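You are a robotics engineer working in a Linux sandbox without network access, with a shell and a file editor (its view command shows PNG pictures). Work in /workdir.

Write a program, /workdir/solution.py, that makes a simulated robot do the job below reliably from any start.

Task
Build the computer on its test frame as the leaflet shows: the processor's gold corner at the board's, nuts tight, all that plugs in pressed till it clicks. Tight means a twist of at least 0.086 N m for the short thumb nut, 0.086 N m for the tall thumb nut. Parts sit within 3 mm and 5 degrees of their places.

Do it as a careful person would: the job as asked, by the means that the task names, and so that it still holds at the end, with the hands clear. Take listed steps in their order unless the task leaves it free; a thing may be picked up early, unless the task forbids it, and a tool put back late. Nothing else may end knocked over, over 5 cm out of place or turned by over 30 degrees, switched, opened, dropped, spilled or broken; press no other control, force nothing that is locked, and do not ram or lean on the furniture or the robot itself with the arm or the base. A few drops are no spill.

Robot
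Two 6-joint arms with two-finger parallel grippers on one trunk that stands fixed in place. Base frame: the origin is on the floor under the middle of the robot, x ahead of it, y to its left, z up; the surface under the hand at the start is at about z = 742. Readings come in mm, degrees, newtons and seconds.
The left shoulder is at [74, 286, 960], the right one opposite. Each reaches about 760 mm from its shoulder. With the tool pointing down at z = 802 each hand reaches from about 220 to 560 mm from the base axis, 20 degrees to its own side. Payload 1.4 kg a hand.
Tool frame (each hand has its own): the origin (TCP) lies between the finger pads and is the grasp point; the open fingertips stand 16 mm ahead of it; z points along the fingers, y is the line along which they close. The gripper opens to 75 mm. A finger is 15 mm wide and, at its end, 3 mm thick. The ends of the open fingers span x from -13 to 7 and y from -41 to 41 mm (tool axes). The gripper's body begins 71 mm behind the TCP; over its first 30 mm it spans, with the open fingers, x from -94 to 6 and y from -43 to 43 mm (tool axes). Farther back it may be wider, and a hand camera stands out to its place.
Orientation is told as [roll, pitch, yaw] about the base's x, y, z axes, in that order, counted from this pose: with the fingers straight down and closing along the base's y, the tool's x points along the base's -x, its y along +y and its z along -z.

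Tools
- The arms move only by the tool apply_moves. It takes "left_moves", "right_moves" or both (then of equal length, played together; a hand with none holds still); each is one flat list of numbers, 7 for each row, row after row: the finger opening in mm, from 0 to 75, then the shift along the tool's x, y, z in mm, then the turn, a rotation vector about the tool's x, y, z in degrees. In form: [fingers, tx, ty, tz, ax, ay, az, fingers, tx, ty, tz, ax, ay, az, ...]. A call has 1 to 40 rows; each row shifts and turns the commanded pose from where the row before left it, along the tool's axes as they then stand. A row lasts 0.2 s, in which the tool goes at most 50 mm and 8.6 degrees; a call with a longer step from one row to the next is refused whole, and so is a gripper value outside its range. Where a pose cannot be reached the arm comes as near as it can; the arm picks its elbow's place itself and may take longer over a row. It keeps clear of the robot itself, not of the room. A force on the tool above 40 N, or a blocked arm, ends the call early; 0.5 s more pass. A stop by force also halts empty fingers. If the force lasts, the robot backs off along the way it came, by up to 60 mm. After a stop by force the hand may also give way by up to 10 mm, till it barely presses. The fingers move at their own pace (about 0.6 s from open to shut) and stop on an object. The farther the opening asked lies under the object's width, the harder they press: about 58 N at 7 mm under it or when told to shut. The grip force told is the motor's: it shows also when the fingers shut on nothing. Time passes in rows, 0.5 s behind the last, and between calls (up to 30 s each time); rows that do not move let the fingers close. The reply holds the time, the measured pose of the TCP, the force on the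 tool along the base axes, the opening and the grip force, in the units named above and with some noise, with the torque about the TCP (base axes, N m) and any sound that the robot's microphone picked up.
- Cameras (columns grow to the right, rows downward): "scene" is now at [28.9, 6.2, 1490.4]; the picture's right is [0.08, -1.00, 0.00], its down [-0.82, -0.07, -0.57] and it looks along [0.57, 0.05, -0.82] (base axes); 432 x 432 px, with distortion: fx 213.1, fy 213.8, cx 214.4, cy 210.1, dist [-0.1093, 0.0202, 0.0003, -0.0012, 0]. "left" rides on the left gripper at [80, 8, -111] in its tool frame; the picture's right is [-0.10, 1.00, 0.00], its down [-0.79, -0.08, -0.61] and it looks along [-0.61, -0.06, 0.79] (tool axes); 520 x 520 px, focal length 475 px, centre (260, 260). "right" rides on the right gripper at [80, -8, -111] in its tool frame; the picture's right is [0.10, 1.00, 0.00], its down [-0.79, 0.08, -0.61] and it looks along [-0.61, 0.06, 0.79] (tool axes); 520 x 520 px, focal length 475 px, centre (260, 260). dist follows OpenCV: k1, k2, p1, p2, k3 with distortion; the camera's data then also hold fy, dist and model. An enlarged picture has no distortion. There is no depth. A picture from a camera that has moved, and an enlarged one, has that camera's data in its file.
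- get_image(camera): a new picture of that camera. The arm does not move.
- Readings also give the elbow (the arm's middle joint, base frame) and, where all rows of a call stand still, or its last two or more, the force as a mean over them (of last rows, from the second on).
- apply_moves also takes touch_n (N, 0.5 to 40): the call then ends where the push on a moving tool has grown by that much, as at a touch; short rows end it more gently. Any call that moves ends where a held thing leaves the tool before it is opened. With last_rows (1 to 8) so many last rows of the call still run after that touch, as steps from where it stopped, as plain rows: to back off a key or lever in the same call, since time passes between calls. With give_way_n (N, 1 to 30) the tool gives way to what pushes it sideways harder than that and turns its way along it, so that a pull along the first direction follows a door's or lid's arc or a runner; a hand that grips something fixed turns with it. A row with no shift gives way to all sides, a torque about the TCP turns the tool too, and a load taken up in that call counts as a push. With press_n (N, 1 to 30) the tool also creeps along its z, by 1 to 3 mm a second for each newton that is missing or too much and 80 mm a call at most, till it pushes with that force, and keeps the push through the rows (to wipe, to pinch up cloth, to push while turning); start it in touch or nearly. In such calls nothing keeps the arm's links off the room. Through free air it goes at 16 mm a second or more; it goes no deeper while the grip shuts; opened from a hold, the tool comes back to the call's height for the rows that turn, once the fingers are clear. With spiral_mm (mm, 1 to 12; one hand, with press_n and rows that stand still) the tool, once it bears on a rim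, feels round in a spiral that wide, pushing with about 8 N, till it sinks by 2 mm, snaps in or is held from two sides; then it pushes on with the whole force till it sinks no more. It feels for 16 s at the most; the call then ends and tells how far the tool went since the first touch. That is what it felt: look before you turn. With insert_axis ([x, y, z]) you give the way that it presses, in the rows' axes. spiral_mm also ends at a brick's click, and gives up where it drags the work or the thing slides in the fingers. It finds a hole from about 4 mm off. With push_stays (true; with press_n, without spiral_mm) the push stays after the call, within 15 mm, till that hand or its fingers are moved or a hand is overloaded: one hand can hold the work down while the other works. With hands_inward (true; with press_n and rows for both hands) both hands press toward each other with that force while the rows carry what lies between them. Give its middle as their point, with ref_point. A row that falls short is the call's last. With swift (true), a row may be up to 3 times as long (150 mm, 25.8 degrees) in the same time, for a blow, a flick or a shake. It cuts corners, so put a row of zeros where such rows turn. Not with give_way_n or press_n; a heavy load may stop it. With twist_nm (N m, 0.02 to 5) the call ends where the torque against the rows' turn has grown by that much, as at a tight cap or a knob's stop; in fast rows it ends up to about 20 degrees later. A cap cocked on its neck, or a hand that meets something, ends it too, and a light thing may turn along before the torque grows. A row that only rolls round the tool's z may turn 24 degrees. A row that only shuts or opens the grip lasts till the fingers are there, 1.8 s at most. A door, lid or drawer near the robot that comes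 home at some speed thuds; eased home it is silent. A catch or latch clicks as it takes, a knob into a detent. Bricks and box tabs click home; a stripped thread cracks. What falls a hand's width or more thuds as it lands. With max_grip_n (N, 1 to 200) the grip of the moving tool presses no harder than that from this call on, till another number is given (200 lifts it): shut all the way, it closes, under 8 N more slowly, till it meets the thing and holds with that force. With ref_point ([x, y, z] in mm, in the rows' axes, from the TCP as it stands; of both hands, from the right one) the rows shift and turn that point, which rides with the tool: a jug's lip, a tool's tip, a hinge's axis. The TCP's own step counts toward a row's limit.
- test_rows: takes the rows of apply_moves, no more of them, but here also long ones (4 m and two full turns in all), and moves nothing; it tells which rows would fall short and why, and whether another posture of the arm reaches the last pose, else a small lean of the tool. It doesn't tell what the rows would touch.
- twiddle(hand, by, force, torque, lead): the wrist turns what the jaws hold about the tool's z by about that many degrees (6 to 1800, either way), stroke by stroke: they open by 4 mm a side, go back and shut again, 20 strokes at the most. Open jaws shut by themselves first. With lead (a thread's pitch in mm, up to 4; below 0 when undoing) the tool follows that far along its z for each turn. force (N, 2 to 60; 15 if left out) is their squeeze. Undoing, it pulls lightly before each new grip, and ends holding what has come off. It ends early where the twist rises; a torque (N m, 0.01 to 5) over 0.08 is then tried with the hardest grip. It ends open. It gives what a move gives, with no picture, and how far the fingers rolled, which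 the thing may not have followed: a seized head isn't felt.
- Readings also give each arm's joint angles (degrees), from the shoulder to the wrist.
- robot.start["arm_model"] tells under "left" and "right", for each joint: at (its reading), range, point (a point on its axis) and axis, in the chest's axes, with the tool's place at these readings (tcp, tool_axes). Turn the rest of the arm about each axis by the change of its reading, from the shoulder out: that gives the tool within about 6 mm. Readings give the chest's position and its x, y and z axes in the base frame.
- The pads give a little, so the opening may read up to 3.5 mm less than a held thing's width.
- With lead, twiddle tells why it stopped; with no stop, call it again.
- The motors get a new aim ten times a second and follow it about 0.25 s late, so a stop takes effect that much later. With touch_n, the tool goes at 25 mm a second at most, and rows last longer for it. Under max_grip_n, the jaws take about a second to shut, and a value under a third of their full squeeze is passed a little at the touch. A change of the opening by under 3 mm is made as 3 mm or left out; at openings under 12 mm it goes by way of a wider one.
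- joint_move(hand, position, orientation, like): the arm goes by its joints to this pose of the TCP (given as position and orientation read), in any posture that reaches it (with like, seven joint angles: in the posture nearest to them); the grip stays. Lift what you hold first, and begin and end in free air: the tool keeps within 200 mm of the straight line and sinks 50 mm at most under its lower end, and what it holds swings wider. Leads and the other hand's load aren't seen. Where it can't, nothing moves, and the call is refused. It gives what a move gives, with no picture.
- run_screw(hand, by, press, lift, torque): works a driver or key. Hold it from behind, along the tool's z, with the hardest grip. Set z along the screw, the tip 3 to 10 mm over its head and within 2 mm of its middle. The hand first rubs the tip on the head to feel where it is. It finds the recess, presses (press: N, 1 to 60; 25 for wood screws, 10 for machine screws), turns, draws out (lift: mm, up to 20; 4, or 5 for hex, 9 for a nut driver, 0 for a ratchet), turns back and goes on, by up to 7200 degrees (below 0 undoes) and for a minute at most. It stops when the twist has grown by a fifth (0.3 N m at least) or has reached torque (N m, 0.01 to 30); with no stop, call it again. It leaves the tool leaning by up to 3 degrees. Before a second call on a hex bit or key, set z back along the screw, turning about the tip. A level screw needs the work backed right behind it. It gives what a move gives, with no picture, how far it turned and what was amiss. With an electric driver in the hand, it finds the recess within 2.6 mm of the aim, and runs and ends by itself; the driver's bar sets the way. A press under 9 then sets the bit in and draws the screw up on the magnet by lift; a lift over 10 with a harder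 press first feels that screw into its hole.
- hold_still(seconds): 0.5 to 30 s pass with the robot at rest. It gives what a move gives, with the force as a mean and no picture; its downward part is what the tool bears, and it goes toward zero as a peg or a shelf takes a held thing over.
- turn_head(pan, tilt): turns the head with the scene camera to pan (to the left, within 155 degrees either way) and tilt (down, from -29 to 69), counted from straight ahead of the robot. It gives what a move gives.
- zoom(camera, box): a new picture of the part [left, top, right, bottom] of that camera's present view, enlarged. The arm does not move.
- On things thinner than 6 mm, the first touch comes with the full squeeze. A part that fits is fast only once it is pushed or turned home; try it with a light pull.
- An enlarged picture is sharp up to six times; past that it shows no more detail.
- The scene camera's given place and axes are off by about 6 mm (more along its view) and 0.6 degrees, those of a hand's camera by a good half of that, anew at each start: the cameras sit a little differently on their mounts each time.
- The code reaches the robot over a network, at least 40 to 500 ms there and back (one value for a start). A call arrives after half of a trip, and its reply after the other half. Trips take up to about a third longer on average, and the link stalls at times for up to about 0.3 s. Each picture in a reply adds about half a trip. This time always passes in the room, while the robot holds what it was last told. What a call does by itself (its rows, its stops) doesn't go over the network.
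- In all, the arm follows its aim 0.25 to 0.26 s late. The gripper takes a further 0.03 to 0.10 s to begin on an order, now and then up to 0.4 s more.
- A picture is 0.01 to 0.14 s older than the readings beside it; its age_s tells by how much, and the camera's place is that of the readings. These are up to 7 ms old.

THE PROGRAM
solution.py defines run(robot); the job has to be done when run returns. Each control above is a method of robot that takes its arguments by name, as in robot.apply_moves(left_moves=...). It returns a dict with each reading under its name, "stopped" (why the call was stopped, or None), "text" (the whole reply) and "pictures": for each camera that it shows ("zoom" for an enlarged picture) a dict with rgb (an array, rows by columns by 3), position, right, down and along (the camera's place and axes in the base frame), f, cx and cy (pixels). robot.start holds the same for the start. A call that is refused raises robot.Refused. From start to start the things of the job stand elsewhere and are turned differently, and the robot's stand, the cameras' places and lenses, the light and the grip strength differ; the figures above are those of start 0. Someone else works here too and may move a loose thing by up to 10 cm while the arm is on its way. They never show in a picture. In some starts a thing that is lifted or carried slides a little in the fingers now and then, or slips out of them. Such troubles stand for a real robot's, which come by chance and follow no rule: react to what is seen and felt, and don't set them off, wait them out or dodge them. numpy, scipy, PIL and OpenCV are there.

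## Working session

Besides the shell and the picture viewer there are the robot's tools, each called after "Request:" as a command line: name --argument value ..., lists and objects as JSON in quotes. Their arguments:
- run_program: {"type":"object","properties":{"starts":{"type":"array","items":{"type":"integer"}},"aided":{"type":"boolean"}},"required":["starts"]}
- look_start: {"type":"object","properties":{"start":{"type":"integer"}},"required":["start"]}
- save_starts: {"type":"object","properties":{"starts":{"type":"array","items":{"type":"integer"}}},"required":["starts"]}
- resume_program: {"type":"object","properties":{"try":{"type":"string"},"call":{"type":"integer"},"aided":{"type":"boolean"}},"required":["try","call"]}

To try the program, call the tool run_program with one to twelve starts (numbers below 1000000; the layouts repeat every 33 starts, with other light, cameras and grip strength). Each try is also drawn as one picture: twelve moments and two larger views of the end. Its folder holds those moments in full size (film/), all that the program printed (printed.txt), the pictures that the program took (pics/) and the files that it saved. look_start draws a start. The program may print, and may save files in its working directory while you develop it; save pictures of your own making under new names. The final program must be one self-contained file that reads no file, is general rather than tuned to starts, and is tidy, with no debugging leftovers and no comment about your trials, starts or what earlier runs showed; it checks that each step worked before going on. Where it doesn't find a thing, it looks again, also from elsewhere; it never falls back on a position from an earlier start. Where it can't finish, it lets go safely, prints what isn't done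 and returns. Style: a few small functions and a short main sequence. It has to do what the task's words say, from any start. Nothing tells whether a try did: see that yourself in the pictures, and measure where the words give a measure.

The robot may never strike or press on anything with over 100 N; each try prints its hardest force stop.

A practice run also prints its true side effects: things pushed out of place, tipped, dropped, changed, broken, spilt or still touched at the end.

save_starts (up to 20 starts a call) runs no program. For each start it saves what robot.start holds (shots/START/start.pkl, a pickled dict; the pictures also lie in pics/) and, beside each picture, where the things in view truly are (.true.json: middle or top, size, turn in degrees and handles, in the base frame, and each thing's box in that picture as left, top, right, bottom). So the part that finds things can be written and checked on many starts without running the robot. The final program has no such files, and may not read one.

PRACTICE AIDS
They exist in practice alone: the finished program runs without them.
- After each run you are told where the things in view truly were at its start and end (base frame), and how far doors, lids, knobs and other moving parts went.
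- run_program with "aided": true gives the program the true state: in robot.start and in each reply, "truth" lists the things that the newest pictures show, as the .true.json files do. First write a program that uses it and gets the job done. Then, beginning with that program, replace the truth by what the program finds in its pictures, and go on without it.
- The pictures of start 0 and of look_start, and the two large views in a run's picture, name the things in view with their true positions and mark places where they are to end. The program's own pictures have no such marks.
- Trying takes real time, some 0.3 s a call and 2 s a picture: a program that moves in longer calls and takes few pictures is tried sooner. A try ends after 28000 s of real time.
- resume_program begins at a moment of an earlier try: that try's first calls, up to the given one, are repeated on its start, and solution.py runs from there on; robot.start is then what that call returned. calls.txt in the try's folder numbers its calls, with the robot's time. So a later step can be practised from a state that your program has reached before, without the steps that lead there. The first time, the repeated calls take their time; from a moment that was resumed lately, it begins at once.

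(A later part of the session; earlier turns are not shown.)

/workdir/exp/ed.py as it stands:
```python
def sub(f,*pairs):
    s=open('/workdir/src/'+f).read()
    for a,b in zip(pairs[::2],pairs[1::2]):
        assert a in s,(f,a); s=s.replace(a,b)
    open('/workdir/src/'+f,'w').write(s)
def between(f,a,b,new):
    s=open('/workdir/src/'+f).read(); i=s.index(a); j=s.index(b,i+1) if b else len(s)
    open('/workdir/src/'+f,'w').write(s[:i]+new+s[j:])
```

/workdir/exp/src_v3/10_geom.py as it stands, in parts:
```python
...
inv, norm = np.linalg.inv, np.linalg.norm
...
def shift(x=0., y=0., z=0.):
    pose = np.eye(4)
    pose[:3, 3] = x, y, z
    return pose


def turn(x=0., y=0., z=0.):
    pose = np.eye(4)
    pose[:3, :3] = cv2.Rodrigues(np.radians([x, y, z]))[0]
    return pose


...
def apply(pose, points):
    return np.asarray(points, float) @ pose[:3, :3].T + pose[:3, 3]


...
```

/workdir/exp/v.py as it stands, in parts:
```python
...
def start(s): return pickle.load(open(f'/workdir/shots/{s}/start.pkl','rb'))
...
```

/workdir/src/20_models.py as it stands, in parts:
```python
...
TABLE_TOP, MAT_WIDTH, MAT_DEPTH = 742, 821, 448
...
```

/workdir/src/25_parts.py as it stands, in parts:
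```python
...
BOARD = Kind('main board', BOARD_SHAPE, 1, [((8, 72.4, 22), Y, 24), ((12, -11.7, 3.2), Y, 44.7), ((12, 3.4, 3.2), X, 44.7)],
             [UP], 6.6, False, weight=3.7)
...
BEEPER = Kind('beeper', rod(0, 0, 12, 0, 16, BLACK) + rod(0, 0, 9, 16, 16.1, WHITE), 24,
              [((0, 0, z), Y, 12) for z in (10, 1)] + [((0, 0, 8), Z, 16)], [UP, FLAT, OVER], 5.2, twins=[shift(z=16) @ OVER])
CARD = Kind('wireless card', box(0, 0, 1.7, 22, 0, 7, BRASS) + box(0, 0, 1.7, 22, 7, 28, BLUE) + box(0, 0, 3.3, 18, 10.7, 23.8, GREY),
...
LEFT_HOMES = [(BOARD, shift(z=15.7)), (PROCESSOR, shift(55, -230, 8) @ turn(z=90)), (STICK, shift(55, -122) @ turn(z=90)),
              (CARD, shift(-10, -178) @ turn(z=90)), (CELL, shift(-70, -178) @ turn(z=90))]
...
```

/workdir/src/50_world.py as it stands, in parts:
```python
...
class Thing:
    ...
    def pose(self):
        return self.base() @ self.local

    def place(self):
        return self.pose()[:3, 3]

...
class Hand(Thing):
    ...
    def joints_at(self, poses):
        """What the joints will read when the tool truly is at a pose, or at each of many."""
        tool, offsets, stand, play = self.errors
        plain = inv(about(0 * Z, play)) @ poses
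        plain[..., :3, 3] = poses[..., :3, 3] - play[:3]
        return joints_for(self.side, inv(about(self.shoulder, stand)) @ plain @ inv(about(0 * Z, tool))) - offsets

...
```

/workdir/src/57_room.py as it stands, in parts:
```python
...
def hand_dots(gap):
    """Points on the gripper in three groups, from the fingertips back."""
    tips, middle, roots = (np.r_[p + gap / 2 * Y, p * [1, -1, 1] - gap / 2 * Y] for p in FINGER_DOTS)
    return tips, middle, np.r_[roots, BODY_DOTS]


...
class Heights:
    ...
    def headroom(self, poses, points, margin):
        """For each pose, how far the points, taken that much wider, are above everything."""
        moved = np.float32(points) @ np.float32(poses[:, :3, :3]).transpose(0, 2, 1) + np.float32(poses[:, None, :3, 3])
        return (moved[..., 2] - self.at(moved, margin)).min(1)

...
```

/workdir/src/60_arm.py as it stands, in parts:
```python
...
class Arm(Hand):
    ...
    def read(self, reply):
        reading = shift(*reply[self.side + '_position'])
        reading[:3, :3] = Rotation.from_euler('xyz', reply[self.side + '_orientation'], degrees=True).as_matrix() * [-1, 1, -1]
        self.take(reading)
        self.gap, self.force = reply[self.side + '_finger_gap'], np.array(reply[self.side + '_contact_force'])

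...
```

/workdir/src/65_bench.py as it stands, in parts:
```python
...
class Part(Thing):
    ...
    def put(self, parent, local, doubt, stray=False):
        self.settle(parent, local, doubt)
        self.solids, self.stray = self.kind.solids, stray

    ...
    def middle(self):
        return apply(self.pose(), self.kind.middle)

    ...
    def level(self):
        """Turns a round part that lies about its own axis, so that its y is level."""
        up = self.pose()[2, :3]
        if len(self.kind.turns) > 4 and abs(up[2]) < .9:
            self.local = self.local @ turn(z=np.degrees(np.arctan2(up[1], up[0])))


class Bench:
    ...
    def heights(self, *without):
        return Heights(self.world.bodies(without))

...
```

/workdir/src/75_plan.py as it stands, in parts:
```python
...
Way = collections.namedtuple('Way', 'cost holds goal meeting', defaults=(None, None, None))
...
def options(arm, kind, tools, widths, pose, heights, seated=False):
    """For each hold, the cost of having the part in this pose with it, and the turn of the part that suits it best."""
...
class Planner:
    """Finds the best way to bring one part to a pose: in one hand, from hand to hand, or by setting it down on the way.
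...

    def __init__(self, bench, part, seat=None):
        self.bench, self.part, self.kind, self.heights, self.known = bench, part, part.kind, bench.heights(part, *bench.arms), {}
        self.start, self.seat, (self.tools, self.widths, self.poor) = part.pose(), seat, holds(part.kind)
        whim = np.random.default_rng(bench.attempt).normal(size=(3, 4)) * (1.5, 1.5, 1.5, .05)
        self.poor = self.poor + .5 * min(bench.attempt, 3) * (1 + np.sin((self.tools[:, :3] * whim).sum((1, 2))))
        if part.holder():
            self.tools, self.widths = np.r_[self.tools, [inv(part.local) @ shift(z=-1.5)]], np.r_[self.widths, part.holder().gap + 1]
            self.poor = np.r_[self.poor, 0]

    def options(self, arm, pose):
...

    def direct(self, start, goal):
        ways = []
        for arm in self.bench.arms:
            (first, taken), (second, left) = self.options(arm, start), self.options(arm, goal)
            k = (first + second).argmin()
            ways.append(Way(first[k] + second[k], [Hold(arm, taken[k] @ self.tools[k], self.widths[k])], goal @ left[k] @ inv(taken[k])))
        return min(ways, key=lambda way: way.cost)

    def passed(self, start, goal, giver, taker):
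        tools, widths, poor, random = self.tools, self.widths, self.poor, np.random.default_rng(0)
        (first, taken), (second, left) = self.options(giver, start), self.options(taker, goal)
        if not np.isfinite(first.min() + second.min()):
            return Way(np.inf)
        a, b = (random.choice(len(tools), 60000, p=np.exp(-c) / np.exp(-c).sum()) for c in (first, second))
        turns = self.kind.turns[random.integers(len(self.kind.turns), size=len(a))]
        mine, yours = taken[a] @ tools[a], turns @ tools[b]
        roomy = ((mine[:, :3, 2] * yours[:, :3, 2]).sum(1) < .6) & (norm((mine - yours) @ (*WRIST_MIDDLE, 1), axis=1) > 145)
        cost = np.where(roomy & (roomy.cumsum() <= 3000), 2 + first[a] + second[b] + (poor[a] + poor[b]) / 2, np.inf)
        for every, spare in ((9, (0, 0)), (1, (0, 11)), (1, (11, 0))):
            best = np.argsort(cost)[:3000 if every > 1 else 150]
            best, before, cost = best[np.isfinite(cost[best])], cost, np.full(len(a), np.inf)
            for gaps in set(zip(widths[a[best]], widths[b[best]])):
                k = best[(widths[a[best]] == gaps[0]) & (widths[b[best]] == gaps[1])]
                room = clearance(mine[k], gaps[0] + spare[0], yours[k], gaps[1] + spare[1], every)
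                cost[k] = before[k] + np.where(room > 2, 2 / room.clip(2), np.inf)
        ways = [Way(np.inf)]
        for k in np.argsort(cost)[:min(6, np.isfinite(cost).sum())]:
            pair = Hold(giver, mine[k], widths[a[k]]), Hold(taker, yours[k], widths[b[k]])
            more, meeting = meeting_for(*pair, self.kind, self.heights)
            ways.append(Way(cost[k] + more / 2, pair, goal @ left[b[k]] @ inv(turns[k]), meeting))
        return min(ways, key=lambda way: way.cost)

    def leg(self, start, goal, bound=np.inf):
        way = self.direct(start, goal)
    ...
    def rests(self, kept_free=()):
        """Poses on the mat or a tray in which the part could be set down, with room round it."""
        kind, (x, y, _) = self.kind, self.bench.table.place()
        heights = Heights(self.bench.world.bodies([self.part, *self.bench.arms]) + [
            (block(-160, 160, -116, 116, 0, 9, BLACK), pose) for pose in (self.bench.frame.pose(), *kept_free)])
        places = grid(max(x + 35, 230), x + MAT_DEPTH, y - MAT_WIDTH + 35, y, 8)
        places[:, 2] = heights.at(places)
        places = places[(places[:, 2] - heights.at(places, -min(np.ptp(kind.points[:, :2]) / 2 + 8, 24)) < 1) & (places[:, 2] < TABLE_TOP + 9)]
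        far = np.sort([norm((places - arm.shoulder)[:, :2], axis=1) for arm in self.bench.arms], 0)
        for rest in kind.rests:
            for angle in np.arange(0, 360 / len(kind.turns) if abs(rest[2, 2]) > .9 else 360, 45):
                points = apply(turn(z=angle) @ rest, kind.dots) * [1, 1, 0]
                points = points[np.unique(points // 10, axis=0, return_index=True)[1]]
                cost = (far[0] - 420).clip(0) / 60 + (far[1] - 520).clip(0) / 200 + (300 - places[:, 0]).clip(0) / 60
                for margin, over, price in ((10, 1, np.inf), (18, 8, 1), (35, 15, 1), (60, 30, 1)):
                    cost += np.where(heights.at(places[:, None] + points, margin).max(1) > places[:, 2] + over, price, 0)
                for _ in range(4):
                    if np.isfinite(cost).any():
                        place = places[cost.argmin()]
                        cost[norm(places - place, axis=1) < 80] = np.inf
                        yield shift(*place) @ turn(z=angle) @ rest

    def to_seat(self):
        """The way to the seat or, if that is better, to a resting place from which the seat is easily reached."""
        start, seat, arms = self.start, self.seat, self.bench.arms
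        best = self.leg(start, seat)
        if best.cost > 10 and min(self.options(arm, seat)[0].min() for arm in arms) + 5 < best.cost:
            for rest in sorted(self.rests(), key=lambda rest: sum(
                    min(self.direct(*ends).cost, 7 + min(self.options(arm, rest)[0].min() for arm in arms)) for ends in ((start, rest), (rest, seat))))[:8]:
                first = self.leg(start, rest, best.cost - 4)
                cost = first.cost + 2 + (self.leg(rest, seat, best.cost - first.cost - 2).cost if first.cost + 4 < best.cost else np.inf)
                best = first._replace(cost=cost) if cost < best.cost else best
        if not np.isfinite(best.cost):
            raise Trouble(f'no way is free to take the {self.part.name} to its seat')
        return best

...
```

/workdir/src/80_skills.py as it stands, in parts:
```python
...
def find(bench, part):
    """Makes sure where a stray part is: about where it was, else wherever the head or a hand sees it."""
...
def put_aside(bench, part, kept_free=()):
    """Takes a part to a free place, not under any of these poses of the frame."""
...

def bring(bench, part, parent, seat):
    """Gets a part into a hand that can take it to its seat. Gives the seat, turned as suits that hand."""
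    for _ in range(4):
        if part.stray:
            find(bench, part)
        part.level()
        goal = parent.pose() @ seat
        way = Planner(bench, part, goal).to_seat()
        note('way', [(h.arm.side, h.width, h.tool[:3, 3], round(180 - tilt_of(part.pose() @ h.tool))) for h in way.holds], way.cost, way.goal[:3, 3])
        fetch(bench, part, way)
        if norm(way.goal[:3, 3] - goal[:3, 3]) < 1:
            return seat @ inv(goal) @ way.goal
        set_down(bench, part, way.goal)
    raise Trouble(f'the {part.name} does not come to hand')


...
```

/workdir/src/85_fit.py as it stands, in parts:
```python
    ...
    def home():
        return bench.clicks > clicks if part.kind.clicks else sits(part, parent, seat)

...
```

```bash
cd /workdir && (AT=0 python exp/t_fake.py 19 & AT=4 python exp/t_fake.py 17 > /tmp/o2.txt; wait; cat /tmp/o2.txt); python -c "
import cv2,numpy as np
cv2.imwrite('/tmp/m.png',np.vstack([cv2.imread('/tmp/m19.png'),cv2.imread('/tmp/m17.png')]))"; cat src/40_kin.py
```

```text
start [576.47 198.59 763.48] -88.23989182462138 seat [ 372.41 -103.57  764.71] 88.0040406320034 frame [378.45 -65.14 749.14] table [258. 317. 742.]
left start 17 2.2786873568055075 seat 73 1.3055866482461962 both inf
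    start 2.3 44.7 [  9.17 -11.7   19.25] [ 0.17  0.   -0.98] [ 0.98 -0.    0.17]
    start 2.4 44.7 [  9.52 -11.7   17.28] [ 0.17  0.   -0.98] [ 0.98 -0.    0.17]
    start 2.5 44.7 [ 10.75 -11.7   17.45] [ 0.09  0.   -1.  ] [ 1.   -0.    0.09]
    start 2.7 44.7 [ 10.58 -11.7   19.44] [ 0.09  0.   -1.  ] [ 1.   -0.    0.09]
    seat 1.3 24.0 [10.83 72.4  38.05] [-0.17  0.   -0.98] [ 0.98  0.   -0.17]
    seat 1.3 24.0 [10.48 72.4  36.08] [-0.17  0.   -0.98] [ 0.98  0.   -0.17]
    seat 1.3 24.0 [10.14 72.4  34.11] [-0.17  0.   -0.98] [ 0.98  0.   -0.17]
    seat 1.3 24.0 [12.22 72.4  37.74] [-0.26  0.   -0.97] [ 0.97  0.   -0.26]
right start 0 inf seat 143 1.8326652114299304 both inf
    seat 1.8 44.7 [  9.17 -11.7   19.25] [ 0.17  0.   -0.98] [-0.98  0.   -0.17]
    seat 1.9 44.7 [  9.52 -11.7   17.28] [ 0.17  0.   -0.98] [-0.98  0.   -0.17]
    seat 1.9 44.7 [ 10.75 -11.7   17.45] [ 0.09  0.   -1.  ] [-1.    0.   -0.09]
    seat 1.9 44.7 [ 14.83 -11.7   19.25] [-0.17  0.   -0.98] [-0.98  0.    0.17]
12 [[597.0, -181.0, 744.0], [597.0, -101.0, 744.0], [597.0, -21.0, 744.0], [597.0, -181.0, 744.0], [597.0, -101.0, 744.0], [597.0, -21.0, 744.0], [597.0, -181.0, 744.0], [597.0, -101.0, 744.0]]
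start [415.34 278.69 753.09] -52.4046599909234 seat [473.71  80.78 766.37] -91.85529947095903 frame [426.98  89.8  748.97] table [306. 475. 742.]
left start 83 0.7456719751646121 seat 102 0.9874129065255082 both inf
    start 0.7 12 [-14.3   0.   10. ] [1. 0. 0.] [ 0.  0. -1.]
    start 0.7 12 [14.3  0.  10. ] [-1.  0. -0.] [ 0.  0. -1.]
    start 0.8 12 [-14.25   0.     8.75] [1.   0.   0.09] [ 0.09  0.   -1.  ]
    start 0.8 12 [14.25  0.    8.75] [-1.    0.    0.09] [-0.09  0.   -1.  ]
    seat 1.0 12 [ 4.21  0.   21.56] [-0.34  0.   -0.94] [ 0.94  0.   -0.34]
    seat 1.0 12 [-4.21  0.   21.56] [ 0.34  0.   -0.94] [-0.94  0.   -0.34]
    seat 1.0 12 [ 5.2   0.   21.15] [-0.42  0.   -0.91] [ 0.91  0.   -0.42]
    seat 1.0 12 [-5.2   0.   21.15] [ 0.42  0.   -0.91] [-0.91  0.   -0.42]
right start 0 inf seat 76 1.382780791954989 both inf
    seat 1.4 12 [ 6.15  0.   20.65] [-0.5   0.   -0.87] [ 0.87  0.   -0.5 ]
    seat 1.4 12 [-6.15  0.   20.65] [ 0.5   0.   -0.87] [-0.87  0.   -0.5 ]
    seat 1.5 12 [-7.15  0.   22.38] [ 0.5   0.   -0.87] [-0.87  0.   -0.5 ]
    seat 1.5 12 [ 7.15  0.   22.38] [-0.5   0.   -0.87] [ 0.87  0.   -0.5 ]
40 [[373.0, -207.0, 748.0], [413.0, 281.0, 748.0], [341.0, -95.0, 742.0], [373.0, 353.0, 748.0], [357.0, -207.0, 754.0], [365.0, 273.0, 754.0], [333.0, -95.0, 748.0], [365.0, 353.0, 754.0]]


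# ---------------------------------------------------------------- the arms' geometry

SIDE = {'left': 1, 'right': -1}
RANGES = np.array([[-148, 173], [-88, 118], [25, 172], [-88, 88], [2, 178], [-118, 118]])
STIFFNESS = np.array([80, 80, 80, 12, 10, 10])  # N m per radian
DRAG = np.array([.13, .38, .14, .08, .27, .15])  # degrees by which friction holds each joint back


def joints_for(side, poses):
    """The six joint angles that put the tool at a pose (or at each of many); the arm is stretched out where it is too far."""
    s, x, y, z = SIDE[side], poses[..., :3, 0], poses[..., :3, 1], poses[..., :3, 2]
    wrist = poses[..., :3, 3] - 166.4 * z - 44 * x - [60, 300 * s, 960]
    heading = np.arctan2(wrist[..., 1], wrist[..., 0])
    ahead = unit(wrist * [1, 1, 0])
    pitch = np.arctan2((z * ahead).sum(-1), z[..., 2]) % (2 * np.pi)
    r, h = (wrist * ahead).sum(-1) - 20 - 73.8 * np.sin(pitch), wrist[..., 2] - 73.8 * np.cos(pitch)
    bend = np.arccos(np.clip((r * r + h * h - 264 ** 2 - 252.2 ** 2) / (2 * 264 * 252.2), -1, np.cos(np.radians(12))))
    shoulder = np.arctan2(r, h) - np.arctan2(252.2 * np.sin(bend), 264 + 252.2 * np.cos(bend))
    elbow = bend + np.radians(13.76)
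    k = np.cos(pitch)[..., None] * ahead - np.sin(pitch)[..., None] * Z
    sway = np.arcsin(np.clip(np.cross(ahead, z)[..., 2], -1, 1))
    return np.degrees(np.stack([-s * heading, shoulder, elbow, pitch - shoulder - elbow, np.pi / 2 + s * sway,
                                s * np.arctan2((k * y).sum(-1), (k * x).sum(-1))], -1))


def strain(joints):
    """A cost that grows as the joints near the ends of their ranges; infinite where they leave no room for corrections."""
    room = np.minimum(joints - RANGES[:, 0], RANGES[:, 1] - joints)
    return np.where(room.min(-1) < 4, np.inf, (6 / np.maximum(room, 4) ** 2 * [4, 4, 30, 4, 4, 4]).sum(-1))


def chain(side, joints):
    """The tool's pose at these joint angles (or at each set of many), and each joint's place and axis."""
    s, angles = SIDE[side], np.moveaxis(np.radians(joints - np.array([0, 0, 0, 0, 90, 0])), -1, 0)[..., None, None]
    pose, places, axes = shift(60, 300 * s, 960) + 0 * angles[0], [], []
    for offset, axis, angle in zip((0 * X, 20 * X, 264 * Z, 245 * Z - 60 * X, 73.8 * Z, 0 * X), (-s * Z, Y, Y, Y, -s * X, -s * Z), angles):
        (x, y, z), pose = axis, pose @ shift(*offset)
        places.append(pose[..., :3, 3])
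        axes.append(pose[..., :3, :3] @ axis)
        skew = np.array([[0, -z, y, 0], [z, 0, -x, 0], [-y, x, 0, 0], [0, 0, 0, 0]])
        pose = pose @ (np.eye(4) + np.sin(angle) * skew + (1 - np.cos(angle)) * (skew @ skew))
    return pose @ shift(44, 0, 166.4), np.stack(places, -2), np.stack(axes, -2)


def jacobian(side, joints):
    """Shift (mm) and turn (degrees) of the tool per degree of each joint."""
    pose, places, axes = chain(side, joints)
    return np.c_[np.radians(np.cross(axes, pose[:3, 3] - places)), axes].T


def lead(side, joints, force, point):
    """By how many degrees the commanded joints have to lead the joints for the hand to push with a force at a point."""
    _, places, axes = chain(side, joints)
    return np.degrees(np.cross(axes, point - places) @ force / 1000 / STIFFNESS)
```

View /tmp/m.png

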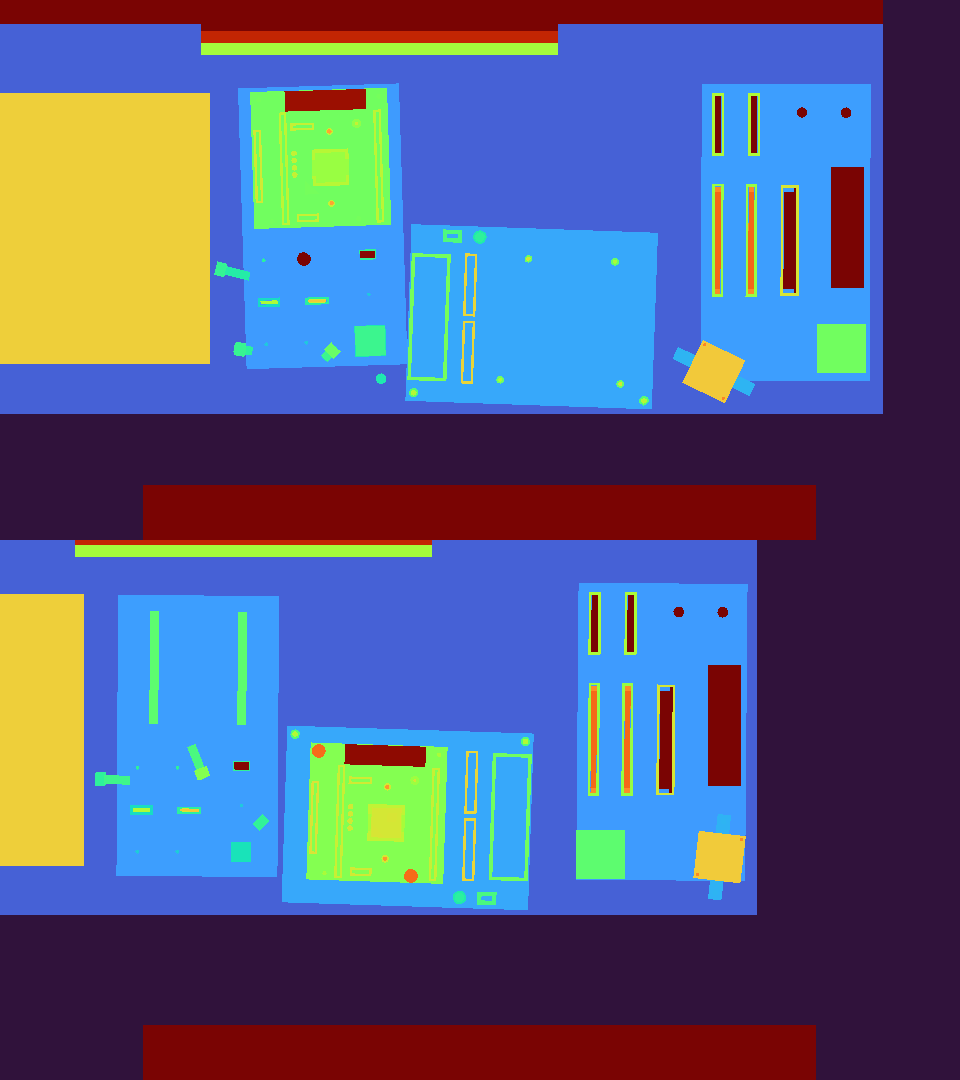

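```bash
cd /workdir && cat > /tmp/at.py <<'E'
P=Planner(b,part,parent.pose()@seat); arm=b.arms[0]
a=P.options(arm,P.start)[0]
for k in np.argsort(a)[:17]:
    print(round(a[k],1),P.widths[k],P.tools[k][:3,3],P.tools[k][:3,2],P.tools[k][:3,0],arm.joints_at(P.start@P.tools[k]).round(),arm.joints_at(P.seat@P.tools[k]).round())
for w in (24,44.7):
  k=np.flatnonzero((P.widths==w)&(P.tools[:,2,2]<-.98))
  for i in k[::3]: print(w,P.tools[i][:3,3],P.tools[i][:3,2],P.tools[i][:3,0],arm.joints_at(P.start@P.tools[i]).round(),arm.joints_at(P.seat@P.tools[i]).round(),a[i])
E
AT=0 python exp/t_fake.py 19
```

```text
2.3 44.7 [  9.17 -11.7   19.25] [ 0.17  0.   -0.98] [ 0.98 -0.    0.17] [ 4. 64. 53. 61. 80. 96.] [ 55.  79.  26.  84.  96. -36.]
2.4 44.7 [  9.52 -11.7   17.28] [ 0.17  0.   -0.98] [ 0.98 -0.    0.17] [ 4. 65. 53. 61. 80. 96.] [ 55.  79.  26.  83.  96. -36.]
2.5 44.7 [ 10.75 -11.7   17.45] [ 0.09  0.   -1.  ] [ 1.   -0.    0.09] [ 6. 65. 51. 63. 85. 98.] [ 54.  78.  26.  80.  93. -37.]
2.7 44.7 [ 10.58 -11.7   19.44] [ 0.09  0.   -1.  ] [ 1.   -0.    0.09] [ 6. 65. 51. 63. 85. 98.] [ 54.  78.  26.  80.  93. -37.]
2.9 44.7 [ 12.  -11.7  17.5] [ 0.  0. -1.] [ 1. -0.  0.] [  8.  66.  49.  65.  90. 100.] [ 53.  77.  26.  77.  90. -39.]
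3.0 44.7 [ 12.  -11.7  19.5] [ 0.  0. -1.] [ 1. -0.  0.] [  8.  66.  49.  66.  90. 100.] [ 53.  77.  26.  77.  90. -39.]
3.2 44.7 [  5.11 -11.7   17.97] [ 0.42  0.   -0.91] [ 0.91 -0.    0.42] [-0. 66. 56. 57. 65. 92.] [ 58.  82.  26.  93. 104. -32.]
3.3 44.7 [  7.78 -11.7   18.94] [ 0.26  0.   -0.97] [ 0.97 -0.    0.26] [ 3. 65. 55. 59. 75. 95.] [ 56.  80.  26.  87.  99. -35.]
3.3 44.7 [  5.11 -11.7   17.97] [ 0.42  0.   -0.91] [-0.91  0.   -0.42] [  9.  64.  52.  59.  65. -79.] [ 53.  78.  26.  97. 105. 144.]
3.4 44.7 [12.   -3.49 17.97] [ 0.    0.42 -0.91] [ 0.   -0.91 -0.42] [13. 54. 73. 29. 96. 14.] [  49.   77.   26.   95.   72. -136.]
3.6 44.7 [ 13.25 -11.7   17.45] [-0.09  0.   -1.  ] [ 1.    0.   -0.09] [ 10.  67.  45.  69.  95. 101.] [ 52.  74.  32.  70.  87. -39.]
3.6 44.7 [  6.43 -11.7   18.52] [ 0.34  0.   -0.94] [ 0.94 -0.    0.34] [ 1. 65. 56. 58. 70. 93.] [ 57.  81.  26.  90. 101. -33.]
3.9 44.7 [ 13.42 -11.7   19.44] [-0.09  0.   -1.  ] [ 1.    0.   -0.09] [ 10.  67.  45.  69.  95. 101.] [ 52.  74.  32.  71.  87. -39.]
4.0 44.7 [  6.43 -11.7   18.52] [ 0.34  0.   -0.94] [-0.94  0.   -0.34] [ 10.  65.  49.  62.  70. -77.] [ 52.  77.  26.  93. 103. 142.]
4.3 44.7 [  7.78 -11.7   18.94] [ 0.26  0.   -0.97] [-0.97  0.   -0.26] [ 12.  67.  45.  64.  75. -76.] [ 51.  75.  29.  88. 100. 140.]
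4.5 44.7 [12.   -0.82 18.94] [ 0.    0.26 -0.97] [ 0.   -0.97 -0.26] [12. 66. 48. 52. 94. 14.] [  51.   68.   43.   79.   79. -132.]
4.7 44.7 [12.   -2.17 18.52] [ 0.    0.34 -0.94] [ 0.   -0.94 -0.34] [13. 59. 62. 40. 95. 14.] [  50.   77.   26.   91.   75. -134.]
24 [ 5.17 72.4  38.05] [ 0.17  0.   -0.98] [-0.98  0.   -0.17] [ 11.  76.  26.  76.  80. -77.] [ 58.  50.  72.  66.  96. 146.] inf
24 [ 6.39 72.4  31.16] [ 0.17  0.   -0.98] [-0.98  0.   -0.17] [ 12.  76.  26.  76.  80. -77.] [ 58.  51.  73.  64.  96. 146.] inf
24 [ 5.52 72.4  36.08] [ 0.17  0.   -0.98] [ 0.98 -0.    0.17] [ 3. 77. 26. 76. 80. 95.] [ 63.  76.  26.  87.  95. -29.] inf
24 [ 7.08 72.4  27.22] [ 0.17  0.   -0.98] [ 0.98 -0.    0.17] [ 3. 78. 26. 75. 80. 95.] [ 63.  77.  26.  86.  95. -29.] inf
24 [ 6.93 72.4  34.25] [ 0.09  0.   -1.  ] [-1.    0.   -0.09] [ 13.  76.  26.  77.  85. -75.] [ 57.  46.  81.  57.  93. 145.] inf
24 [ 6.58 72.4  38.24] [ 0.09  0.   -1.  ] [ 1.   -0.    0.09] [ 5. 76. 26. 77. 85. 96.] [ 62.  69.  39.  77.  92. -30.] inf
24 [ 7.19 72.4  31.26] [ 0.09  0.   -1.  ] [ 1.   -0.    0.09] [ 5. 77. 26. 77. 85. 96.] [ 62.  69.  41.  75.  92. -30.] inf
24 [ 8.  72.4 36.3] [ 0.  0. -1.] [-1.  0. -0.] [ 14.  76.  26.  78.  90. -74.] [ 55.  43.  88.  50.  90. 143.] inf
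24 [ 8.  72.4 27.3] [ 0.  0. -1.] [-1.  0. -0.] [ 14.  77.  26.  77.  90. -74.] [ 55.  44.  88.  48.  90. 143.] inf
24 [ 8.  72.4 34.3] [ 0.  0. -1.] [ 1. -0.  0.] [ 6. 76. 26. 78. 90. 98.] [ 61.  61.  54.  65.  90. -31.] inf
24 [ 9.42 72.4  38.24] [-0.09  0.   -1.  ] [-1.    0.    0.09] [ 16.  77.  26.  79.  95. -72.] [ 54.  40.  94.  43.  87. 142.] inf
24 [ 8.81 72.4  31.26] [-0.09  0.   -1.  ] [-1.    0.    0.09] [ 16.  77.  26.  78.  95. -72.] [ 54.  40.  94.  41.  87. 142.] inf
24 [ 9.25 72.4  36.25] [-0.09  0.   -1.  ] [ 1.    0.   -0.09] [ 8. 76. 26. 79. 95. 99.] [ 60.  55.  64.  56.  87. -32.] inf
24 [ 8.46 72.4  27.28] [-0.09  0.   -1.  ] [ 1.    0.   -0.09] [ 8. 77. 26. 78. 95. 99.] [ 60.  56.  65.  55.  87. -31.] inf
24 [10.14 72.4  34.11] [-0.17  0.   -0.98] [-0.98  0.    0.17] [ 17.  78.  26.  80.  99. -71.] [ 53.  38. 100.  35.  84. 141.] inf
24 [10.83 72.4  38.05] [-0.17  0.   -0.98] [ 0.98  0.   -0.17] [  9.  76.  26.  81. 100. 101.] [ 59.  50.  73.  49.  85. -32.] inf
24 [ 9.61 72.4  31.16] [-0.17  0.   -0.98] [ 0.98  0.   -0.17] [  9.  76.  26.  80. 100. 101.] [ 59.  51.  73.  48.  85. -32.] inf
44.7 [  9.17 -11.7   19.25] [ 0.17  0.   -0.98] [-0.98  0.   -0.17] [ 14.  69.  41.  67.  80. -74.] [ 50.  66.  47.  75.  97. 138.] inf
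44.7 [  9.52 -11.7   17.28] [ 0.17  0.   -0.98] [ 0.98 -0.    0.17] [ 4. 65. 53. 61. 80. 96.] [ 55.  79.  26.  83.  96. -36.] 2.362715665281846
44.7 [ 10.58 -11.7   19.44] [ 0.09  0.   -1.  ] [ 1.   -0.    0.09] [ 6. 65. 51. 63. 85. 98.] [ 54.  78.  26.  80.  93. -37.] 2.7114229183815395
44.7 [ 12.  -11.7  17.5] [ 0.  0. -1.] [-1.  0. -0.] [ 17.  77.  26.  77.  90. -71.] [ 47.  56.  67.  57.  90. 135.] inf
44.7 [ 13.42 -11.7   19.44] [-0.09  0.   -1.  ] [-1.    0.    0.09] [ 19.  78.  26.  78.  95. -69.] [ 46.  53.  74.  49.  86. 134.] inf
44.7 [ 13.25 -11.7   17.45] [-0.09  0.   -1.  ] [ 1.    0.   -0.09] [ 10.  67.  45.  69.  95. 101.] [ 52.  74.  32.  70.  87. -39.] 3.557649240776821
44.7 [ 14.83 -11.7   19.25] [-0.17  0.   -0.98] [ 0.98  0.   -0.17] [ 11.  69.  40.  73. 100. 103.] [ 51.  65.  48.  59.  84. -40.] inf
44.7 [12.    5.88 17.28] [ 0.   -0.17 -0.98] [ 0.    0.98 -0.17] [  13.   77.   26.   87.   88. -166.] [51. 62. 55. 56. 98. 48.] inf
44.7 [12.    4.82 19.44] [ 0.   -0.09 -1.  ] [ 0.    1.   -0.09] [  13.   67.   46.   72.   89. -165.] [49. 67. 44. 65. 94. 47.] inf
44.7 [12.    4.65 17.45] [ 0.   -0.09 -1.  ] [ 0.   -1.    0.09] [11. 79. 26. 81. 89. 13.] [  57.   52.   76.   49.   94. -125.] inf
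44.7 [12.   3.4 19.5] [ 0. -0. -1.] [ 0. -1.  0.] [11. 78. 26. 77. 90. 13.] [  56.   55.   69.   56.   90. -126.] inf
44.7 [12.    2.15 17.45] [ 0.    0.09 -1.  ] [-0.    1.    0.09] [  14.   55.   71.   49.   91. -164.] [47. 78. 26. 80. 87. 45.] inf
44.7 [12.    0.57 19.25] [ 0.    0.17 -0.98] [-0.    0.98  0.17] [  15.   51.   81.   39.   93. -164.] [46. 78. 26. 83. 83. 43.] inf
44.7 [12.    0.92 17.28] [ 0.    0.17 -0.98] [ 0.   -0.98 -0.17] [12. 77. 26. 68. 92. 14.] [  53.   62.   54.   70.   82. -130.] inf
```

```bash
cd /workdir && cat > /tmp/e.py <<'E'
exec(open('exp/ed.py').read())
sub('75_plan.py','''        kind, (x, y, _) = self.kind, self.bench.table.place()
''','''        kind, (x, y, _) = self.kind, self.bench.table.place()
        if kind is BOARD:
            yield from (self.bench.trays[0].pose() @ LEFT_HOMES[0][1] @ turn(z=angle) for angle in (0, 90, 180, 270))
''',
'''    def to_seat(self):
        """The way to the seat or, if that is better, to a resting place from which the seat is easily reached."""''',
'''    def to_seat(self, fair):
        """The way to the seat or, if that costs more than is fair, maybe to a resting place from which the seat is easily reached."""''',
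"if best.cost > 10 and","if best.cost > fair and",
'''    def __init__(self, bench, part, seat=None):
        self.bench, self.part, self.kind, self.heights, self.known = bench, part, part.kind, bench.heights(part, *bench.arms), {}
''','''    def __init__(self, bench, part, seat=None, without=None):
        self.bench, self.part, self.kind, self.heights, self.known = bench, part, part.kind, bench.heights(part, without, *bench.arms), {}
''',
'''    def direct(self, start, goal):''','''    def least(self, pose):
        """The least cost of having the part in this pose."""
        return min(self.options(arm, pose)[0].min() for arm in self.bench.arms)

    def direct(self, start, goal):''',
"        start, seat, arms = self.start, self.seat, self.bench.arms\n","        start, seat = self.start, self.seat\n",
"min(self.options(arm, seat)[0].min() for arm in arms) + 5","self.least(seat) + 5",
'''            for rest in sorted(self.rests(), key=lambda rest: sum(
                    min(self.direct(*ends).cost, 7 + min(self.options(arm, rest)[0].min() for arm in arms)) for ends in ((start, rest), (rest, seat))))[:8]:
''','''            for rest in sorted(self.rests(), key=lambda rest: sum(
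                    min(self.direct(*ends).cost, 7 + self.least(rest)) for ends in ((start, rest), (rest, seat))))[:8]:
''')
sub('80_skills.py','''def bring(bench, part, parent, seat):''','''def make_room(bench, part):
    """If no hand can get at a part, takes away a loose neighbour that is to blame."""
    def cost(other):
        planner = Planner(bench, part, without=other)
        return planner.least(planner.start)

    if not np.isfinite(cost(None)):
        near = [other for other in bench.parts if other.solids and not other.fitted and 0 < norm(other.middle() - part.middle()) < 250]
        other = min(near, key=lambda other: cost(other) + other.kind.weight / 2, default=None)
        if np.isfinite(cost(other)):
            put_aside(bench, other, [shift(*part.place())])


def bring(bench, part, parent, seat):''',
'''    for _ in range(4):
        if part.stray:
            find(bench, part)
        part.level()
        goal = parent.pose() @ seat
        way = Planner(bench, part, goal).to_seat()
''','''    for fair in (10, 15, 25, 50):
        if part.stray:
            find(bench, part)
        part.level()
        make_room(bench, part)
        goal = parent.pose() @ seat
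        way = Planner(bench, part, goal).to_seat(fair)
''')
E
python /tmp/e.py; time W=520 bash exp/fk.sh 19 2 17 6 7 8 9 10 11 14
```

```text
19 H[-164.   36.]|0 l25=12 l20=3|1 l3r102=8 T3|2 l20r105=9 T3|3 l15=4|4 r30l175=8|5 l15=1|6 l35=3|7 r0=1|8 r5=1|9 r0=1|10 l0=1 T2|11 l3r93=5 T3|12 r0=1|13 r55l45=9|14 r15=1|15 r25=4 w6|16 r30=3|17 l10=3|18 r30=2|19 r35=3 sim 1715 cpu 63
2 H[-56.   0.]|0 l5=2|1 l1=13 l5r90=8 T3|2 l40=3 T3|3 l15=15 l0=4|4 l9r86=9|5 l0=1|6 l15=2|7 r0=1|8 r10=1|9 r10=4|10 l28=4 T2|11 l0=1 T3|12 r5=4|13 r0l90=17 l5r90=8|14 r40=2|15 r15=1|16 r25=3 w6|17 l0=2|18 r5=1|19 r25=2 sim 1662 cpu 66
17 H[-146.   24.]|0 l25=7|1 l0=8 l5r90=15 T3|2 l28=3 T2|3 l0=3|4 l0=13 l0=12 TROUBLE the beeper does not come to hand l5r83=10 (51s)|5 l0=1|6 l0=1|7 r50=5|8 r20=1|9 r30=2|10 l40=4 T3|11 l3r122=5 T3|12 l25=2|13 r20l90=17 r20l90=7|14 r15=1|15 r40=4|16 r40=3|17 l5=1|18 r50=10 r1l112=5|19 r40=3 sim 1906 cpu 119
6 H[-62.  42.]|0 l10=4|1 l15=8 l45=5 T3|2 l9r91=9 T2|3 r10=5|4 r28l97=11|5 l5=1|6 l25=2|7 r0=1|8 r0=1|9 r5=1|10 l35=4 T3|11 l7r113=6 T2|12 r0=1|13 r0=1|14 r25=2|15 r20=1|16 r20=1|17 r35=2|18 r25=2|19 r35=3 sim 1529 cpu 68
7 H[-182.    6.]|0 l25=7|1 l3=9 l35=6 T3|2 l1=8 l40=4 T2|3 l0=3|4 l1r91=9|5 l5=1|6 l0=1|7 r20=1|8 r10=1|9 r5=1|10 l25=6 T3|11 l26=3 T3|12 r10=1|13 r35=2|14 r10=1|15 r30=2|16 r30=2|17 l5=1 w8|18 r50=6|19 r30=2 sim 1511 cpu 56
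8 H[-26. -54.]|0 l10=5|1 l35=4 T3|2 l1r91=9 T2|3 l10=5|4 l52=10 r5=2 w6|5 l5=1|6 l25=2|7 r5=1|8 r10=1|9 r0=1|10 l10r105=5 T3|11 l1r84=5 T2|12 r0=1|13 r5=1|14 r30=2|15 r35=2|16 r30=2|17 l0r90=13 l0r95=6|18 r35=2|19 r40=4 sim 1609 cpu 63
9 H[-92.  30.]|0 l25=7|1 l1=9 l40=6 T3|2 l46=5 T3|3 l0=3|4 l9r147=9|5 l5=1|6 l0=1|7 r30=2|8 r10=1|9 r15=1|10 l30r105=6 T3|11 l16r108=7 T3|12 r15=2|13 r40=3|14 r15=1|15 r35=3|16 r35=5|17 l0=2|18 r55=10 r1l108=5|19 r40=3 sim 1642 cpu 51
10 H[-134.   12.]|0 l25=7|1 l37=5 T3|2 l26=4 T3|3 l0=3|4 l47=8 l20=2|5 l0=1|6 l0=1|7 l30=3|8 r30=2|9 l10=1|10 l37=4 T3|11 l6r124=6 T3|12 l35=5|13 r20l90=17 r20l90=7 (16s)|14 r20=1|15 r50=6|16 r45=3|17 l0=1|18 r50=11 r1l108=5|19 r40=3 sim 1721 cpu 63
11 H[-134.   48.]|0 l25=7|1 l40=4 T3|2 l9r116=9 T2|3 l0=3|4 l0r110=9|5 l10=1|6 l0=1|7 r25=2|8 r10=1|9 r10=1|10 l16r109=5 T3|11 l17r97=6 T3|12 r15=1|13 r40=3|14 r20=1|15 r35=4|16 r35=3|17 l5=2 w7|18 r50=10 r4l105=5|19 r40=3 sim 1606 cpu 49
14 H[-68.  90.]|0 l10=6|1 l10r119=10 T12|2 l12r112=10 T3|3 l5=5|4 l5r89=9|5 l25=2|6 l15=1|7 r45=5|8 r20=1|9 r25=2|10 l20=2 T4|11 l19r111=6 T3|12 r35=3|13 r15l90=25 r5l90=15|14 r15=1|15 r40=2|16 r40=4|17 l10=2|18 r45=4|19 r40=3 sim 1834 cpu 61
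real	5m56.668s
user	10m51.072s
sys	0m8.472s
```

```bash
cd /workdir && cat > /tmp/at.py <<'E'
part.level()
goal=parent.pose()@seat
P=Planner(b,part,goal); way=P.to_seat(10); print(way.cost,way.goal.round(2))
part.put(None,way.goal,(1,)*6); part.level(); print(part.pose().round(2))
src=open('src/75_plan.py').read().replace("cost[k] = before[k] + np.where(room > 2, 2 / room.clip(2), np.inf)\n","cost[k] = before[k] + np.where(room > 2, 2 / room.clip(2), np.inf)\n            print('   stage',every,spare,roomy.sum(),np.isfinite(cost).sum(),cost.min())\n").replace("            ways.append(Way(cost[k] + more","            print('    ',cost[k],more,mine[k][:3,3],mine[k][:3,2],mine[k][:3,0],yours[k][:3,3],yours[k][:3,2],yours[k][:3,0],widths[a[k]])\n            ways.append(Way(cost[k] + more")
exec(src)
P=Planner(b,part,goal)
for g,t in itertools.permutations(b.arms): print(g.side,P.passed(P.start,goal,g,t).cost)
E
AT=4 python exp/t_fake.py 17
```

```text
12.546166152812262 [[ -0.    -0.71  -0.71 418.69]
 [  0.     0.71  -0.71 286.69]
 [  1.    -0.     0.   754.11]
 [  0.     0.     0.     1.  ]]
[[ -0.    -0.71  -0.71 418.69]
 [  0.     0.71  -0.71 286.69]
 [  1.    -0.     0.   754.11]
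 [  0.     0.     0.     1.  ]]
   stage 9 (0, 0) 50096 396 6.152046798163997
   stage 1 (0, 11) 50096 3 7.718562569532945
   stage 1 (11, 0) 50096 2 8.512266850185934
     8.512266850185934 inf [14.25 -0.   -0.25] [-1.    0.    0.09] [ 0.09 -0.    1.  ] [ 2.11 -7.87 24.12] [-0.13  0.48 -0.87] [ 0.22 -0.84 -0.5 ] 12
     8.533547822361365 inf [12.25  0.   -0.07] [-1.    0.    0.09] [0.09 0.   1.  ] [ 2.11 -7.87 24.12] [-0.13  0.48 -0.87] [ 0.22 -0.84 -0.5 ] 12
left inf
   stage 9 (0, 0) 6040 0 inf
   stage 1 (0, 11) 6040 0 inf
   stage 1 (11, 0) 6040 0 inf
right inf
```

```bash
cd /workdir && cat > /tmp/e.py <<'E'
exec(open('exp/ed.py').read())
sub('25_parts.py',"for z in (10, 1)] +","for z in (10, 1, -1.5)] +")
sub('75_plan.py',"        for every, spare in ((9, (0, 0)), (1, (0, 11)), (1, (11, 0))):\n            best = np.argsort(cost)[:3000 if every > 1 else 150]\n",
"        for count, every, spare in ((3000, 9, (0, 0)), (700, 3, (0, 11)), (200, 1, (0, 11)), (200, 1, (11, 0))):\n            best = np.argsort(cost)[:count]\n",
"[:min(6, np.isfinite(cost).sum())]","[:min(8, np.isfinite(cost).sum())]")
E
python /tmp/e.py; cat > /tmp/at.py <<'E'
part.level()
goal=parent.pose()@seat
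src=open('src/75_plan.py').read().replace("cost[k] = before[k] + np.where(room > 2, 2 / room.clip(2), np.inf)\n","cost[k] = before[k] + np.where(room > 2, 2 / room.clip(2), np.inf)\n            print('   stage',every,spare,roomy.sum(),np.isfinite(cost).sum(),cost.min(),time.time()-t)\n").replace("            ways.append(Way(cost[k] + more","            print('    ',cost[k],more,mine[k][:3,3],mine[k][:3,2],mine[k][:3,0],yours[k][:3,3],yours[k][:3,2],yours[k][:3,0],widths[a[k]])\n            ways.append(Way(cost[k] + more")
exec(src)
part.put(None,shift(418.7,286.7,754.1)@turn(z=45)@turn(y=-90),(1,)*6); part.level(); print(part.pose().round(2))
P=Planner(b,part,goal); t=time.time()
for g,tk in itertools.permutations(b.arms): print(g.side,P.passed(P.start,goal,g,tk).cost)
print([len(x) for x in hand_dots(20)])
E
AT=4 python exp/t_fake.py 17
```

```text
[[  0.    -0.71  -0.71 418.7 ]
 [  0.     0.71  -0.71 286.7 ]
 [  1.     0.     0.   754.1 ]
 [  0.     0.     0.     1.  ]]
   stage 9 (0, 0) 49156 561 6.233707931354022 0.4633815288543701
   stage 3 (0, 11) 49156 142 7.695689157558142 0.6254227161407471
   stage 1 (0, 11) 49156 110 8.518887418740915 0.7426261901855469
   stage 1 (11, 0) 49156 55 9.29712616018295 0.8384621143341064
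     9.29712616018295 inf [14.25  0.   -0.25] [-1.    0.    0.09] [0.09 0.   1.  ] [ 1.78 -6.65 24.77] [-0.11  0.41 -0.91] [ 0.23 -0.88 -0.42] 12
     9.342551074308824 inf [12.3 -0.  -1.5] [-1.  0.  0.] [ 0. -0.  1.] [ 2.11 -7.87 24.12] [-0.13  0.48 -0.87] [ 0.22 -0.84 -0.5 ] 12
     9.391752234368697 inf [12.25  0.   -0.07] [-1.    0.    0.09] [0.09 0.   1.  ] [ 2.11 -7.87 24.12] [-0.13  0.48 -0.87] [ 0.22 -0.84 -0.5 ] 12
     9.391752234368697 inf [12.25 -0.   -0.07] [-1.    0.    0.09] [ 0.09 -0.    1.  ] [ 2.11 -7.87 24.12] [-0.13  0.48 -0.87] [ 0.22 -0.84 -0.5 ] 12
     9.4385276973365 inf [12.11  0.   -1.14] [-0.98  0.    0.17] [0.17 0.   0.98] [ 2.11 -7.87 24.12] [-0.13  0.48 -0.87] [ 0.22 -0.84 -0.5 ] 12
     9.645914591791609 inf [14.3  0.  -1.5] [-1.  0. -0.] [-0.  0.  1.] [ 2.11 -7.87 24.12] [-0.13  0.48 -0.87] [ 0.22 -0.84 -0.5 ] 12
     9.65861888335656 1.2978614452860604 [12.3  0.  -1.5] [-1.  0. -0.] [-0.  0.  1.] [ 2.11  7.87 24.12] [-0.13 -0.48 -0.87] [ 0.22  0.84 -0.5 ] 12
     9.735641415642569 inf [12.3 -0.  -1.5] [-1.  0.  0.] [ 0. -0.  1.] [ 2.12 -7.92 21.71] [-0.15  0.55 -0.82] [ 0.21 -0.79 -0.57] 12
left 10.30754960599959
   stage 9 (0, 0) 6363 0 inf 1.493736982345581
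   stage 3 (0, 11) 6363 0 inf 1.4940426349639893
   stage 1 (0, 11) 6363 0 inf 1.4942779541015625
   stage 1 (11, 0) 6363 0 inf 1.4944891929626465
right inf
[316, 232, 308]
```

```bash
cd /workdir && cat > /tmp/e.py <<'E'
exec(open('exp/ed.py').read())
sub('75_plan.py',"np.where(room > 2, 2 / room.clip(2), np.inf)","np.where(room > 2, 1.5 / room.clip(2), np.inf)",
"[:min(8, np.isfinite(cost).sum())]","[:min(30, np.isfinite(cost).sum())]",
'''goal @ left[b[k]] @ inv(turns[k]), meeting))
''','''goal @ left[b[k]] @ inv(turns[k]), meeting))
            if sum(way.meeting is not None for way in ways) == 4:
                break
''')
E
python /tmp/e.py; cat > /tmp/at.py <<'E'
# Monte Carlo: the part of this step, lying anywhere on the mat; how often is there a way?
rng=np.random.default_rng(s); kind=part.kind; res=[]
H=b.heights(part,b.chest,*b.arms); x,y,_=b.table.place(); home=part.middle(); goal=parent.pose()@seat
N=int(os.environ.get('N',25))
while len(res)<N:
    p=home+np.r_[rng.uniform(-90,90,2),0]
    if not(x+5<p[0]<x+MAT_DEPTH and y-MAT_WIDTH+5<p[1]<y+10): continue
    rest=kind.rests[1 if len(kind.rests)>1 else 0]
    Q=shift(p[0],p[1],0)@turn(z=rng.uniform(0,360))@rest
    Q[2,3]-=H.headroom(Q[None],kind.dots,0)[0]
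    low=apply(Q,kind.points)[:,2].min()
    if low>749.5 or -H.headroom(Q[None],kind.dots,-3)[0]<-1: continue
    part.put(None,Q,(1,)*6); part.level(); t=time.time()
    try: w=Planner(b,part,goal).to_seat(10); r='%.0f%s'%(w.cost,'' if norm(w.goal[:3,3]-goal[:3,3])<1 else '*')
    except Trouble:
        P=Planner(b,part,goal); r='NO(%.0f,%.0f,%.0f|%.0f)'%(*Q[:2,3],np.degrees(np.arctan2(Q[1,2],Q[0,2])),P.least(P.start))
    res.append(r)
print(s,kind.name,'front',x,'home',home.round(),' '.join(res))
E
export OMP_NUM_THREADS=1 OPENBLAS_NUM_THREADS=1
for j in "4 17" "4 2" "4 13" "4 6" "1 2" "2 13" "10 18" "12 2" "12 18" "9 18"; do echo $j; done | xargs -P2 -L1 sh -c 'AT=$0 python exp/t_fake.py $1'
```

```text
17 beeper front 306.0 home [421. 273. 753.] 12 8 8 9 9* 14 10 10 10 10 10 10 10 10 9 10 9 11 9 14* 10 14* 11* 11* 10*
2 beeper front 186.0 home [249. 112. 748.] 12* 8 15* 9 10 12* 10 9 12* NO(301,92,-9|inf) 17* NO(260,41,7|inf) 9 11* 10 8 12* 13* 12* 8 12 11 15 NO(270,29,92|inf) 13*
13 beeper front 202.0 home [233.  57. 748.] 10 9 8 8 9 8 11* 8 11 9 12* 12* 12* 12* 12 9 11* 12* 8 8 9 12* 9 8 12*
6 beeper front 208.0 home [509.  45. 748.] 11* 12* 12* 13* 11 15* 11* 14* 11 11 10 13* 14* 13* 12* 12* 12* 11* 13* 12* NO(591,103,21|inf) 15* 12 12* 8
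2 short thumb nut front 186.0 home [215. 414. 756.] 11 14* 13* 13 14* NO(266,394,-9|inf) 13* 12* 12* 14* 10* NO(228,321,107|inf) 12* 11 18 12* 13* 14* 10 9 11 10 12 19 10
18 tall thumb nut front 190.0 home [330. 272. 755.] 7 5 4 5 5 5 5 4 6 5 4 5 5 4 5 5 9* 5 5 5 5 5 6 4 9*
Still running in the background as job /tmp/bash_jobs.1000/2d4e303d69d4 (pid 10753).
```

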